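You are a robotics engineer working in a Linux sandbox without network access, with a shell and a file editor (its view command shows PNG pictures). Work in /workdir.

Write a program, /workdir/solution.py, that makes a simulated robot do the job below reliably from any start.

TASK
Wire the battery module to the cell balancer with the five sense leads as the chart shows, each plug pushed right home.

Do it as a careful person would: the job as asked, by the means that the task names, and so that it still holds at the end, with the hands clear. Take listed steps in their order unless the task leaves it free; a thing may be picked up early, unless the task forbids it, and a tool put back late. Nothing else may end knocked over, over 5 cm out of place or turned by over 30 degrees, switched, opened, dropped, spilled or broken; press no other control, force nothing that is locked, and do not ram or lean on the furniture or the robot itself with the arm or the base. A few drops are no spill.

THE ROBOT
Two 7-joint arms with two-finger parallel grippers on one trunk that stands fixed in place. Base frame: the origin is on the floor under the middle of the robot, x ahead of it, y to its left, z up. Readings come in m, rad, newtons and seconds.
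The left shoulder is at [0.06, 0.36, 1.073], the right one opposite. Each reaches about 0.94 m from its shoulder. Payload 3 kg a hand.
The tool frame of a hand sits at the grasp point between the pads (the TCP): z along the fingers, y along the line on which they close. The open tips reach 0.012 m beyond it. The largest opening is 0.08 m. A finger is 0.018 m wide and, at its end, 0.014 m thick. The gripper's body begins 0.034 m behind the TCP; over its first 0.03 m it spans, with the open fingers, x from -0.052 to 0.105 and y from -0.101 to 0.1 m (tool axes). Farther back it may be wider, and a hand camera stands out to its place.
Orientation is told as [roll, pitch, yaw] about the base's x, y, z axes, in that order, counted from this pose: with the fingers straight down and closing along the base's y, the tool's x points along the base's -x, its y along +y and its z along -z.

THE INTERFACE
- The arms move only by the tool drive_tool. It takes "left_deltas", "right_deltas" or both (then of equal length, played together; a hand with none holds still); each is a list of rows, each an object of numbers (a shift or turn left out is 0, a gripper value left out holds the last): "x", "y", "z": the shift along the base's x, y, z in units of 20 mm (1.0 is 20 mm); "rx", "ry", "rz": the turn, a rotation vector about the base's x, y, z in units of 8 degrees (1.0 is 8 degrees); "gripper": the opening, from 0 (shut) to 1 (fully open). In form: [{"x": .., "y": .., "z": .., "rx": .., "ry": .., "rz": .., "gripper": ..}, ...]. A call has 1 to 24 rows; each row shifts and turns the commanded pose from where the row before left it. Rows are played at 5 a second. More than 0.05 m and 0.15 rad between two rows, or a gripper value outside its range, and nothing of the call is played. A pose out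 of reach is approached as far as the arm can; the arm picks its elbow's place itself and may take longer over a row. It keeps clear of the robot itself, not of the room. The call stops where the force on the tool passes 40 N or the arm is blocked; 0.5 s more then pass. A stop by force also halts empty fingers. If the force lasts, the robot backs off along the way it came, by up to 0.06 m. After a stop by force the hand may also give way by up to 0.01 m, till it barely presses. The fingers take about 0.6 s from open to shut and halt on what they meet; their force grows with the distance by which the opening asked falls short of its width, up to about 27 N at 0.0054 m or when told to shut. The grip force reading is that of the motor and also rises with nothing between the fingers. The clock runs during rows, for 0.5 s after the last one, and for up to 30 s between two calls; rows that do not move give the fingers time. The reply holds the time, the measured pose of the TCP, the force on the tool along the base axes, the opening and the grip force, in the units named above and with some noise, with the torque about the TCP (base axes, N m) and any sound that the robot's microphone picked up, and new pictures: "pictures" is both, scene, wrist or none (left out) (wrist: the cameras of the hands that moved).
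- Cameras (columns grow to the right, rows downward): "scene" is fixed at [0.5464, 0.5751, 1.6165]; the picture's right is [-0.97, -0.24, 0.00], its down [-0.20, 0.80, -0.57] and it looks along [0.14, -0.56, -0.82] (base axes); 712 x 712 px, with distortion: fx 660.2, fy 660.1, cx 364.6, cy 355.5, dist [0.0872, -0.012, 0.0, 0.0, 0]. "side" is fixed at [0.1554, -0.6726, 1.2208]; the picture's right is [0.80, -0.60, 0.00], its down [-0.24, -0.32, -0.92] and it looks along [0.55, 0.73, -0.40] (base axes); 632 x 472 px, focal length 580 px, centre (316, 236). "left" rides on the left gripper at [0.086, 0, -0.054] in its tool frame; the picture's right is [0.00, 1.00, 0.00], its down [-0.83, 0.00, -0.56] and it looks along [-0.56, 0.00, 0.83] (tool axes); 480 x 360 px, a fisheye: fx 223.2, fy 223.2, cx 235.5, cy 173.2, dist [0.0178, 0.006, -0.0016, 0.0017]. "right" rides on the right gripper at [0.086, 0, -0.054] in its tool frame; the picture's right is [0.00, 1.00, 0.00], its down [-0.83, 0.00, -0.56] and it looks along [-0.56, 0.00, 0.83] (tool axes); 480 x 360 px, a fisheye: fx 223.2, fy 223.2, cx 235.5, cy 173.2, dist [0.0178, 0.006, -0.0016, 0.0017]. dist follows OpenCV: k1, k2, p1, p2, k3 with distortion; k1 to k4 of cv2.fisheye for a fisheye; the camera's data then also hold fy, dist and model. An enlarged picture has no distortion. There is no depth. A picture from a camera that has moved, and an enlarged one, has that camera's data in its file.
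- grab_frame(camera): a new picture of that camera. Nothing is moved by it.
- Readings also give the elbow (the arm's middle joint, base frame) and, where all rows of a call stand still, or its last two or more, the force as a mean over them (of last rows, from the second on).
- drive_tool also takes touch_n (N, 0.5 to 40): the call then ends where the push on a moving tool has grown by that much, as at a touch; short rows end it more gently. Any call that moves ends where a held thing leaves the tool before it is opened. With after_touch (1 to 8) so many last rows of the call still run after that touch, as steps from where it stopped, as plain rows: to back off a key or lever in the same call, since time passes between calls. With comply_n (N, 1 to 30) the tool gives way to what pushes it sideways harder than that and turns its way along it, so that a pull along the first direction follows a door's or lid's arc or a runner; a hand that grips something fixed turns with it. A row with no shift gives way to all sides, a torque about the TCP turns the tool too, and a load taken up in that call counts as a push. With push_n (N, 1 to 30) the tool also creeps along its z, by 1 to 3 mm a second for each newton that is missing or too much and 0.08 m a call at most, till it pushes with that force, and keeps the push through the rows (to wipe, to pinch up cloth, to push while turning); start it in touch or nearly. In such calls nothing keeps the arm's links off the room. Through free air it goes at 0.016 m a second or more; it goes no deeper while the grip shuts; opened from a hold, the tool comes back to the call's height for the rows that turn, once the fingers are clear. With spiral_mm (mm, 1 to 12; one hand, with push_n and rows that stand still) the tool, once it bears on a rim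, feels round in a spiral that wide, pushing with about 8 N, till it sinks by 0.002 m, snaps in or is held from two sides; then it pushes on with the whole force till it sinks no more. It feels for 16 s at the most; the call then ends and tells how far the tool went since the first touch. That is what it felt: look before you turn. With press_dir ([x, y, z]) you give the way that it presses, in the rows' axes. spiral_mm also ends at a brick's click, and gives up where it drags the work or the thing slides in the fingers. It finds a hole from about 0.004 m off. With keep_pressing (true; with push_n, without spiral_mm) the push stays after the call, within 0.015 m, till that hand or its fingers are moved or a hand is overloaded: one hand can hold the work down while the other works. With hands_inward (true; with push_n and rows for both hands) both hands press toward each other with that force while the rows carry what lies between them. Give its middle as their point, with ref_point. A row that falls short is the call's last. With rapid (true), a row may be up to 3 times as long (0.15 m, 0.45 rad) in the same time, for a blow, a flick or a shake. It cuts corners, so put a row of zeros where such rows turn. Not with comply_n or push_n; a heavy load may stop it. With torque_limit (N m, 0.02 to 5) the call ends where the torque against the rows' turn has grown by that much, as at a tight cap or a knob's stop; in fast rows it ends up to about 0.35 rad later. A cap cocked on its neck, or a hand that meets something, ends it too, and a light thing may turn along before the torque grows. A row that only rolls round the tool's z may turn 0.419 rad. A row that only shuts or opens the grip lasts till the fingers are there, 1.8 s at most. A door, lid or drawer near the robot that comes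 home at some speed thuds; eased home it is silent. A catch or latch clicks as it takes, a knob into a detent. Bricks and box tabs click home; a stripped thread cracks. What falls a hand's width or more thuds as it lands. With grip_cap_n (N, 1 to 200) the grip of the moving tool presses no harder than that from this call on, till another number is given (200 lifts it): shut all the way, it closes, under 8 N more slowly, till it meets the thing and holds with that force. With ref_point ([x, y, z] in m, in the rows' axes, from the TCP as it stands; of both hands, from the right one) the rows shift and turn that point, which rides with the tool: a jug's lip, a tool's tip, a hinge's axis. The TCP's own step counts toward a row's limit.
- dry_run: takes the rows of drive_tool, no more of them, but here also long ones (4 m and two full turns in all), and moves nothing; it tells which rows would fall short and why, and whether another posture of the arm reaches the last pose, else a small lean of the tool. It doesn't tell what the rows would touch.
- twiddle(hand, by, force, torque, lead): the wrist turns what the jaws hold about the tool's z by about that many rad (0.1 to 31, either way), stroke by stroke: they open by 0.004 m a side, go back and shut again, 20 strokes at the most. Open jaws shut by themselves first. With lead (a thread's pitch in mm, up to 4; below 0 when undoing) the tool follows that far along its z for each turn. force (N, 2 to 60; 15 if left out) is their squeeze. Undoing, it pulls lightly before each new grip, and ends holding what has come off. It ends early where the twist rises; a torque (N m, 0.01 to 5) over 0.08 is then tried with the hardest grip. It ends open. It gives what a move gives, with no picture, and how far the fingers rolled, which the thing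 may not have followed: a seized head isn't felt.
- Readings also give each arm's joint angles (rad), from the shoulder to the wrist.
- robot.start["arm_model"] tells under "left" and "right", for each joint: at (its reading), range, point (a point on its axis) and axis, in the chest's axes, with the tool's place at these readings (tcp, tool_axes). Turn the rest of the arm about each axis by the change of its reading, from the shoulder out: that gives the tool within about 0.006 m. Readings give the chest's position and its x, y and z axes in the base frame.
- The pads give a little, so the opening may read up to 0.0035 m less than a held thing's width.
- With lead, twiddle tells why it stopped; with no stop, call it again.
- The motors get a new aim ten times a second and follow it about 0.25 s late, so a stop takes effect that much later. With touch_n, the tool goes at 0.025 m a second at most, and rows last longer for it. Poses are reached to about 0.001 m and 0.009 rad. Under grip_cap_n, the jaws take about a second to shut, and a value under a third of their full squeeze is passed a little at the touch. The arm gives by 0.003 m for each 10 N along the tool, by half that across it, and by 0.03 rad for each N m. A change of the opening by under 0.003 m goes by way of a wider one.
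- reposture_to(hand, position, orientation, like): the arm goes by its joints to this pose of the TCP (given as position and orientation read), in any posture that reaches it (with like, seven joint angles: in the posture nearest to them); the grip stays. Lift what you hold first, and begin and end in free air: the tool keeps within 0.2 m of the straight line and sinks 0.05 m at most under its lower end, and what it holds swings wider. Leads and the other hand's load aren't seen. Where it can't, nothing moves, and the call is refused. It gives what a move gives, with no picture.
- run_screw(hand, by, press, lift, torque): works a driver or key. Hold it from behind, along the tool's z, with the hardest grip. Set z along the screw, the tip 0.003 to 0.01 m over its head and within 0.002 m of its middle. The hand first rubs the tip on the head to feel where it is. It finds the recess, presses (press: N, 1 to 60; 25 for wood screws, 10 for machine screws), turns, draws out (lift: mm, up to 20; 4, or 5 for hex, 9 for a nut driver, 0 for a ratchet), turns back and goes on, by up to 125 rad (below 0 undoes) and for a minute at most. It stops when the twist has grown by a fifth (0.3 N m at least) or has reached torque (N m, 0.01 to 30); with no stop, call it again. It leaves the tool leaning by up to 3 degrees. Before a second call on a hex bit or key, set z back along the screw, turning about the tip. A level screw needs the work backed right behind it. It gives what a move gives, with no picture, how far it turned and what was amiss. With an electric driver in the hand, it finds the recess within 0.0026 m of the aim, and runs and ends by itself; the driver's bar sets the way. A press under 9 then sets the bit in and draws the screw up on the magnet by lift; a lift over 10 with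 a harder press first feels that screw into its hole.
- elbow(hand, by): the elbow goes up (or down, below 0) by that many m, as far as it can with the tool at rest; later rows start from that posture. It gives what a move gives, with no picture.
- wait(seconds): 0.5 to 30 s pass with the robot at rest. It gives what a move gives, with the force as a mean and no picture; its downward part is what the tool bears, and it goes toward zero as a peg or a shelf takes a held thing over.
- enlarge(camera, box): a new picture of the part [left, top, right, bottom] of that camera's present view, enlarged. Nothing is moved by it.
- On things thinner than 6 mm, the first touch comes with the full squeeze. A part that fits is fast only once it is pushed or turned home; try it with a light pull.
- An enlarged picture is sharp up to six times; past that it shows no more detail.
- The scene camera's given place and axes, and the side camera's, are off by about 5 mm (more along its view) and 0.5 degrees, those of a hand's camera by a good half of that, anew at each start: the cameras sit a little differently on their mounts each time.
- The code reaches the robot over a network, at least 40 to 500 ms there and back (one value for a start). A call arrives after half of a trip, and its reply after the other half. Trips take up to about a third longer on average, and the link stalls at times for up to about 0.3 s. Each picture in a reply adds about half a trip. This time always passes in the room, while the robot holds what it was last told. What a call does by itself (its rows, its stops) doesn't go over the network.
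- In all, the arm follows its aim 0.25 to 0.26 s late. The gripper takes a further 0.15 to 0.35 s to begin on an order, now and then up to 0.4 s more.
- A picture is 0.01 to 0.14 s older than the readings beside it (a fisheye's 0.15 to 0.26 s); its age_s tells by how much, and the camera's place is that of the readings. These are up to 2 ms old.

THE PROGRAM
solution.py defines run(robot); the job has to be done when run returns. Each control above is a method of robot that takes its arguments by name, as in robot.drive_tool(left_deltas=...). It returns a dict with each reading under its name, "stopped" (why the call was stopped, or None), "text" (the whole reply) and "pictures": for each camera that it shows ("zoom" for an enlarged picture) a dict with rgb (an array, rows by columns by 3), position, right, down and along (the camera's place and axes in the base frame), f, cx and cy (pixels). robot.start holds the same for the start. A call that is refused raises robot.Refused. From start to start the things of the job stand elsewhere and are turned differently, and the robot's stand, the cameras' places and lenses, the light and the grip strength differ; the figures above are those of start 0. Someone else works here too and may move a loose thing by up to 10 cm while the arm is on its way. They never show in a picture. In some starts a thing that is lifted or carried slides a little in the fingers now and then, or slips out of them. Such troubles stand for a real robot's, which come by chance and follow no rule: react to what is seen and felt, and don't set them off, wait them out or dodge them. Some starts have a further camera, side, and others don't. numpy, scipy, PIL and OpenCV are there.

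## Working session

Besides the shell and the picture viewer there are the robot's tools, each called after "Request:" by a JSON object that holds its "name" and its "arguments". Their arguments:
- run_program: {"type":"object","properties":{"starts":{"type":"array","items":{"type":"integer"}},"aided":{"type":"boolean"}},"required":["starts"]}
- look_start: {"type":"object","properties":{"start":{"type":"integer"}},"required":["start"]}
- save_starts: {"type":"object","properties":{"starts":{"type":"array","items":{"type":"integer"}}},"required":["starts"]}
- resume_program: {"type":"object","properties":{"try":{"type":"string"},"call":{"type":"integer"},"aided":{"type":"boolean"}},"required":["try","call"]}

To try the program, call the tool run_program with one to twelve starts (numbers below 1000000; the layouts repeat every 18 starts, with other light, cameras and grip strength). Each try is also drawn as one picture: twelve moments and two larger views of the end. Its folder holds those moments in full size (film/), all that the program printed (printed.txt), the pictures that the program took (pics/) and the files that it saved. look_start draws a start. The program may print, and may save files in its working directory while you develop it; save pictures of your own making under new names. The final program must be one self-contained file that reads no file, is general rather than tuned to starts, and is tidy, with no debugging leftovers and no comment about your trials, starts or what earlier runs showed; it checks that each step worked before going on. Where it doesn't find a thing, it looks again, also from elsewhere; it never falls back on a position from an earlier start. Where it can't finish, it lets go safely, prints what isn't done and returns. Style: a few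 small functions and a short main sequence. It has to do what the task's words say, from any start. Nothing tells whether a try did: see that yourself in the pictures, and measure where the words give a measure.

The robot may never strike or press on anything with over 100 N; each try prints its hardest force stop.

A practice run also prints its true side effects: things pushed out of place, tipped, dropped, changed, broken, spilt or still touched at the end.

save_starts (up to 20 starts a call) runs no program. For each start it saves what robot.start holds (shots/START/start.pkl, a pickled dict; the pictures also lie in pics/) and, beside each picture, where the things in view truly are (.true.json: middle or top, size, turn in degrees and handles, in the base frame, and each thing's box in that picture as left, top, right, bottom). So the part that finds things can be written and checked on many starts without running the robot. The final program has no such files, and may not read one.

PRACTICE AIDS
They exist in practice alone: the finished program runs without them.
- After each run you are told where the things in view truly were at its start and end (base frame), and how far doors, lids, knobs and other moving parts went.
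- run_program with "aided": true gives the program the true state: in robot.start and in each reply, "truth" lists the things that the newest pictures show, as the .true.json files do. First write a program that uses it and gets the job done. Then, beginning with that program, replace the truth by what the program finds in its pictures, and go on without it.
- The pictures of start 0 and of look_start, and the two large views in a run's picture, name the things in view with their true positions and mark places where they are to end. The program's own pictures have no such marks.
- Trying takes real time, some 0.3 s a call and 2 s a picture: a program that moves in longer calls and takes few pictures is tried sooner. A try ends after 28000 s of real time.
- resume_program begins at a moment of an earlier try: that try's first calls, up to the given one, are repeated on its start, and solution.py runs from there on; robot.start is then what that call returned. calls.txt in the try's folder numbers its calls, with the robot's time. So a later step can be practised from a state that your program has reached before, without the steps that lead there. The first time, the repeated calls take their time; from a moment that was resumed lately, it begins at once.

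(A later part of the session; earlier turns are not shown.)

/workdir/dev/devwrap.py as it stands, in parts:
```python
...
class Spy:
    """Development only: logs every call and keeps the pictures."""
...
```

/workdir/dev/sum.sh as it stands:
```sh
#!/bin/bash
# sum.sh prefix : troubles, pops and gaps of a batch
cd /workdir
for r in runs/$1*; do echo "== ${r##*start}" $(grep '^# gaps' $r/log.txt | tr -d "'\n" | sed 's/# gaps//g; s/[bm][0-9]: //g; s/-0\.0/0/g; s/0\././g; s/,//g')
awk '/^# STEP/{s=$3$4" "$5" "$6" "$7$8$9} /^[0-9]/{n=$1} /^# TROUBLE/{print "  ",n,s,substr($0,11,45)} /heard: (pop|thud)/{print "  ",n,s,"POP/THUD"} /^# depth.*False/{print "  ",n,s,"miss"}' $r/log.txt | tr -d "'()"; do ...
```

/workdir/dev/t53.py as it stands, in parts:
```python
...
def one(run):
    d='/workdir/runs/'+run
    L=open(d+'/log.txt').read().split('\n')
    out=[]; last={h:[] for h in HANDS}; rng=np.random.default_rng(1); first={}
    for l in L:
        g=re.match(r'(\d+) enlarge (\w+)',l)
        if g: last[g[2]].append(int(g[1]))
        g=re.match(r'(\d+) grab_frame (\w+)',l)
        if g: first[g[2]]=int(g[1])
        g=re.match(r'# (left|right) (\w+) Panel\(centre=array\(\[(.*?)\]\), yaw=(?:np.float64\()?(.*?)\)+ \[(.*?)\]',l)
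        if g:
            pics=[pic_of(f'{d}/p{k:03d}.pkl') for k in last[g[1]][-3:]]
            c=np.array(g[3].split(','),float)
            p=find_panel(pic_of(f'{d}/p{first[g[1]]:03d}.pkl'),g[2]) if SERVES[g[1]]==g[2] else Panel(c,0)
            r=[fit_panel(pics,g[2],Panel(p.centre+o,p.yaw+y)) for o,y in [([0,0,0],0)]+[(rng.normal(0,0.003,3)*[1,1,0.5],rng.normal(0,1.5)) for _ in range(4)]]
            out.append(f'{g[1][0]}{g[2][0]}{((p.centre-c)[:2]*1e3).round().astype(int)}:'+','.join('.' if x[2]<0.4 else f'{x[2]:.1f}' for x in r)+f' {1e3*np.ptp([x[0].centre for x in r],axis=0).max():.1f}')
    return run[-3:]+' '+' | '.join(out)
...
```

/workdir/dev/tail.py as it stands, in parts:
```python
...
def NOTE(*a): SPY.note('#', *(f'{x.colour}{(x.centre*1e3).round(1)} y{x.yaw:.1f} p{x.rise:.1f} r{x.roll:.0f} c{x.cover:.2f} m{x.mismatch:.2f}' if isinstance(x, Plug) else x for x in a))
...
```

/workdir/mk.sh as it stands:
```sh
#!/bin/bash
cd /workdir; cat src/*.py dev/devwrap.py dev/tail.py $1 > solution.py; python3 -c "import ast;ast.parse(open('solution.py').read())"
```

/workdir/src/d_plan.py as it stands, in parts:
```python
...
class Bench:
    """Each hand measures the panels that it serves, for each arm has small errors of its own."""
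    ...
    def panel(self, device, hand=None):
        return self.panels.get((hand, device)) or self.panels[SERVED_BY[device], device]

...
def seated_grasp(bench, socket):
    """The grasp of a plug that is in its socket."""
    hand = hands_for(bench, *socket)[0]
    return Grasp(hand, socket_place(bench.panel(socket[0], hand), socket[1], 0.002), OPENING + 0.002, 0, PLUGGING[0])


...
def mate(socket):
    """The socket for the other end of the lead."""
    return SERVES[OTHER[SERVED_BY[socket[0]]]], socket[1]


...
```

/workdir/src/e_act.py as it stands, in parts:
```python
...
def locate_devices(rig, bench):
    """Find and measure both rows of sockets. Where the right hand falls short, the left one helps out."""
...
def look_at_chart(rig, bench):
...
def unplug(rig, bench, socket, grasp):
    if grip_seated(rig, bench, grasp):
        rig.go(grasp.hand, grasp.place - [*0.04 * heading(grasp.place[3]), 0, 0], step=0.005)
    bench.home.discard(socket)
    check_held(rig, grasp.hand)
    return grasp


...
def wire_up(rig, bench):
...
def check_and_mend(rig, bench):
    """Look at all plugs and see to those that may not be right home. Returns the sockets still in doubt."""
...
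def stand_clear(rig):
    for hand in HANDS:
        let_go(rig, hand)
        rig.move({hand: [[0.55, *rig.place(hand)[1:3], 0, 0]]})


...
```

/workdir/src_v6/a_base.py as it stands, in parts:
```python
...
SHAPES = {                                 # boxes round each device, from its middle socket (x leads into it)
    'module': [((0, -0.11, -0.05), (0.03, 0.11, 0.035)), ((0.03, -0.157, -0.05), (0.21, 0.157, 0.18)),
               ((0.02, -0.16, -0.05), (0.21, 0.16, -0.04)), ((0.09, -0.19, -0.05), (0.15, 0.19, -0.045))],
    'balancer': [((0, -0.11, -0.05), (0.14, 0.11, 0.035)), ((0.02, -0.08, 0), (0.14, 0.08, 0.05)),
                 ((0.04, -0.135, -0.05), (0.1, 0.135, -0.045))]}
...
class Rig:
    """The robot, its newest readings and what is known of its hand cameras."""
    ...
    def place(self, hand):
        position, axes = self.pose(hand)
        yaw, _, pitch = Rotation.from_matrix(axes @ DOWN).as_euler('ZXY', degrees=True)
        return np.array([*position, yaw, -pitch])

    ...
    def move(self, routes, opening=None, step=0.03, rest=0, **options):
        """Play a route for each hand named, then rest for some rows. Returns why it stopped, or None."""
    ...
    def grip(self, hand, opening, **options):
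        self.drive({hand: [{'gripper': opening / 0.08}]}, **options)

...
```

```bash
cd /workdir && sh() { echo "-- $1"; awk -v a=$2 -v b=$3 '/^[0-9]/{n=$1} n>=a && n<=b' runs/$1/log.txt | sed 's/np.float64//g; s/array//g; s/  */ /g; s/ q \[[^]]*\]//; s/the [a-z]* tool went since the first touch/went/; s/; the commanded.*//' | grep -v '^# fit\|enlarge\|grab' | cut -c1-170; }; sh 028_start358 254 261; sh 028_start359 201 210; sh 028_start359 270 276; sh 028_start360 224 231; sh 028_start362 321 327
```

```text
-- 028_start358
# guess blue[ 602.6 -187.9 748.2] y-103.1 p-0.0 r-1 c0.00 m0.13
255 520.6 drive r 9 [0.6062, -0.1854, 0.7795] [-0.2, -18.5, -104.2] F [-0.2, -0.1, 0.2] w 0.0282
256 521.7 drive r 2 [0.6038, -0.1834, 0.778] [-0.2, -18.5, -104.2] F [-0.1, -0.5, 0.0] w 0.0282
257 523.2 drive r 1 [0.604, -0.1828, 0.7597] [-0.2, -18.5, -104.2] F [1.3, 0.0, 0.0] w 0.0282
258 524.5 drive r 1 [0.6039, -0.1829, 0.7598] [-0.2, -18.5, -104.2] F [-0.3, -0.4, 0.0] w 0.0163
259 525.9 drive r 3 [0.6086, -0.1718, 0.8169] [-0.2, -18.6, -104.2] F [-1.1, 0.0, 0.0] w 0.0163
260 530.3 drive r 18 [0.6301, -0.1646, 0.8397] [-0.2, 12.1, -0.1] F [-0.4, -0.3, -1.0] w 0.0163
# TROUBLE the plug is not in the fingers as it should be
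261 534.4 drive r 4 [0.6298, -0.1623, 0.7672] [-0.2, 12.1, -0.2] F [-0.2, -0.2, 0.1] w 0.013 stopped in row 4 (right hand): the force on the tool changed by as much as wa
-- 028_start359
201 414.7 drive r 18 [0.5944, -0.0266, 0.9285] [0.2, -10.1, -0.3] F [-0.7, -0.1, 0.1] w 0.0224
204 421.6 drive l 7 [0.6909, 0.3953, 0.9894] [0.0, 14.1, 0.2] F [0.7, 0.7, -0.6] w 0.0224
205 424.6 drive r 7 [0.6872, 0.0523, 0.9867] [-0.1, 14.0, -0.3] F [0.1, 0.0, 0.4] w 0.0224
208 434.4 drive l 10 [0.6215, 0.6165, 0.941] [0.1, 0.2, -25.0] F [0.5, -0.1, 0.3] w 0.0224
209 435.3 drive r 10 [0.6872, 0.0521, 0.9869] [-0.1, 14.0, -0.2] F [0.9, 0.0, 0.4] w 0.0224
# TROUBLE the right hand did not reach its place (None)
-- 028_start359
# guess red[644. 385.5 747.5] y74.2 p0.1 r0 c0.00 m0.12
271 576.1 drive l 9 [0.6421, 0.3819, 0.7765] [-0.1, -17.7, 46.1] F [0.2, -0.8, -0.7] w 0.0364
272 577.1 drive l 2 [0.6419, 0.3833, 0.7776] [0.2, -17.0, 45.5] F [-0.2, 0.0, 0.3] w 0.0364
273 578.5 drive l 1 [0.6407, 0.3823, 0.7585] [0.1, -17.1, 45.5] F [0.3, 0.4, 0.5] w 0.0363
274 584.1 drive l 1 [0.6432, 0.3812, 0.7601] [-0.1, -17.2, 45.5] F [3.2, -1.0, 2.3] w 0.0129
275 585.4 drive l 3 [0.6392, 0.3721, 0.8199] [0.1, -17.0, 45.6] F [-0.1, 0.1, -0.2] w 0.0019
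# TROUBLE the plug is not in the fingers as it should be
276 586.7 drive l 1 [0.639, 0.3717, 0.8202] [0.1, -17.0, 45.5] F [0.5, -0.2, -0.1] w 0.0214
-- 028_start360
# guess blue[619.8 140.3 747.6] y95.6 p-0.0 r3 c0.01 m0.17
225 415.3 drive l 9 [0.6201, 0.1378, 0.7786] [0.3, -18.5, 96.8] F [0.0, -0.3, -0.4] w 0.028
226 416.3 drive l 2 [0.6187, 0.1372, 0.7771] [0.3, -18.8, 97.1] F [0.7, 0.4, 0.8] w 0.028
227 417.6 drive l 1 [0.6191, 0.1376, 0.7596] [0.4, -18.8, 97.1] F [-0.4, -0.6, 0.6] w 0.028
228 418.8 drive l 1 [0.619, 0.1376, 0.7596] [0.3, -18.8, 97.1] F [0.0, 0.3, 0.2] w 0.017
229 420.0 drive l 3 [0.6195, 0.1256, 0.8195] [0.4, -18.9, 97.2] F [0.1, 0.1, -0.5] w 0.017
230 423.9 drive l 16 [0.6339, 0.1362, 0.8406] [0.4, 11.8, 0.5] F [0.0, -0.2, 0.4] w 0.017
# TROUBLE the plug is not in the fingers as it should be
231 428.1 drive l 4 [0.6338, 0.1366, 0.7661] [0.4, 11.8, 0.6] F [0.8, 0.1, 0.6] w 0.0169 stopped in row 4 (left hand): the force on the tool changed by as much as was ask
-- 028_start362
# guess blue[596.8 486.4 748.5] y85.1 p-0.1 r-2 c0.00 m0.11
322 701.0 drive l 9 [0.598, 0.4834, 0.7781] [-0.1, -17.0, 84.7] F [0.1, -0.1, 0.0] w 0.0222
323 702.1 drive l 2 [0.5956, 0.4824, 0.7789] [0.2, -16.6, 85.0] F [0.1, -0.1, -0.5] w 0.0222
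324 703.5 drive l 1 [0.5949, 0.4818, 0.7606] [0.3, -16.6, 85.0] F [0.3, 0.3, -0.7] w 0.0222
325 704.8 drive l 1 [0.5949, 0.4816, 0.7609] [0.2, -16.6, 85.0] F [-1.0, -1.0, 0.7] w 0.0113
326 706.2 drive l 3 [0.5933, 0.4709, 0.8192] [0.3, -16.6, 85.0] F [0.9, -0.1, -0.9] w 0.0113 heard: thud, thud
327 709.9 drive l 15 [0.6317, 0.335, 0.8406] [0.4, 12.1, 0.5] F [0.9, -0.4, -0.7] w 0.0112
```

```bash
cd /workdir && python3 - <<'E'
import glob,re
tot=0
for f in sorted(glob.glob('runs/02[1-6]*/log.txt')):
    home=set(); cur=None; out=[]; seen={}
    for l in open(f):
        g=re.match(r"# STEP \('(\w+)', (\d)\) (\w+)",l)
        if g:
            cur=g[1][0]+g[2]; home.discard(cur)
            if g[3]=='haul' : out.append('HAUL:'+cur+f'h{len(home)}')
        if l.startswith('# depth') and l.rstrip().endswith('True'): home.add(cur)
        g=re.match(r"# PRESSED \('(\w+)', (\d)\) False",l)
        if g: home.discard(g[1][0]+g[2])
        if l.startswith('# ends'):
            e=dict(re.findall(r'([mb]\d)\((-?\d+)',l)); tot+=1
            lost=[f'{d}{n}@{seen.get(d+str(n))}' for d in 'mb' for n in range(5) if f'{d}{n}' not in e and f'{d}{n}' not in home]
            seen.update(e)
            if lost: out.append(','.join(lost))
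    if out: print(f[5:17],' '.join(out)[:170])
print(tot)
E
```

```text
021_start203 HAUL:m2h0 HAUL:m0h0
021_start210 HAUL:m2h0
021_start211 HAUL:b3h0 HAUL:m2h0
021_start212 HAUL:m2h0
021_start213 HAUL:m0h0
021_start215 HAUL:b3h0
021_start217 m4@121 m4@121
021_start221 HAUL:m0h0
021_start239 HAUL:m0h0
021_start257 HAUL:m0h0 b4@191 HAUL:m4h8
022_start300 HAUL:m2h0
022_start301 HAUL:b3h0 HAUL:m2h0 m3@124
022_start302 HAUL:m2h0
022_start303 HAUL:m0h0
022_start309 HAUL:b2h0 HAUL:b4h1
022_start310 b0@25 b0@25 HAUL:m0h0
022_start311 HAUL:m0h0
023_start305 HAUL:b3h0
023_start312 HAUL:b0h0 m0@113 m0@113 m0@113 m0@113 HAUL:b0h8
023_start313 HAUL:b2h0
023_start314 HAUL:b2h0 b0@113 b0@113 HAUL:m0h8
023_start315 HAUL:m2h0
023_start317 HAUL:b2h0
023_start318 HAUL:m2h0
023_start319 HAUL:b3h0 HAUL:m2h0
023_start320 HAUL:m2h0
023_start321 HAUL:m0h0
024_start323 HAUL:b3h0
024_start327 HAUL:b2h0
024_start328 HAUL:m0h0
024_start329 HAUL:m0h0 b0@119
024_start330 HAUL:b0h0 HAUL:b4h8
024_start331 HAUL:b2h0
024_start332 HAUL:b2h0
025_start336 HAUL:m2h0 b0@135
025_start337 HAUL:b3h0 HAUL:m2h0
025_start338 HAUL:m2h0
025_start339 HAUL:m0h0
025_start341 HAUL:b3h0
025_start344 HAUL:m2h8
025_start345 HAUL:b2h0
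026_start346 HAUL:m0h0 HAUL:b3h0 m3@144 m3@144 m3@144 m3@144 m3@144 m3@144 m3@144 HAUL:b3h8
026_start347 HAUL:m0h0
026_start348 HAUL:b0h0
026_start349 HAUL:b2h0
026_start350 HAUL:b2h0
026_start351 HAUL:m0h8 HAUL:m0h8 HAUL:m0h8 HAUL:m0h8 b0@179 HAUL:m0h8 b0@179 HAUL:m0h8 b0@179 HAUL:m0h8 b0@179 b0@179 HAUL:m0h8 b0@179 b0@179 HAUL:m0h8 b0@179 b0@179 HAUL:m0h8 b0@179 
026_start352 HAUL:b4h0
026_start353 HAUL:b2h0
026_start354 HAUL:m2h0
026_start355 HAUL:b3h0 HAUL:m2h0
026_start356 HAUL:m2h0
026_start357 HAUL:m0h0 m4@123,b0@106
1144
```

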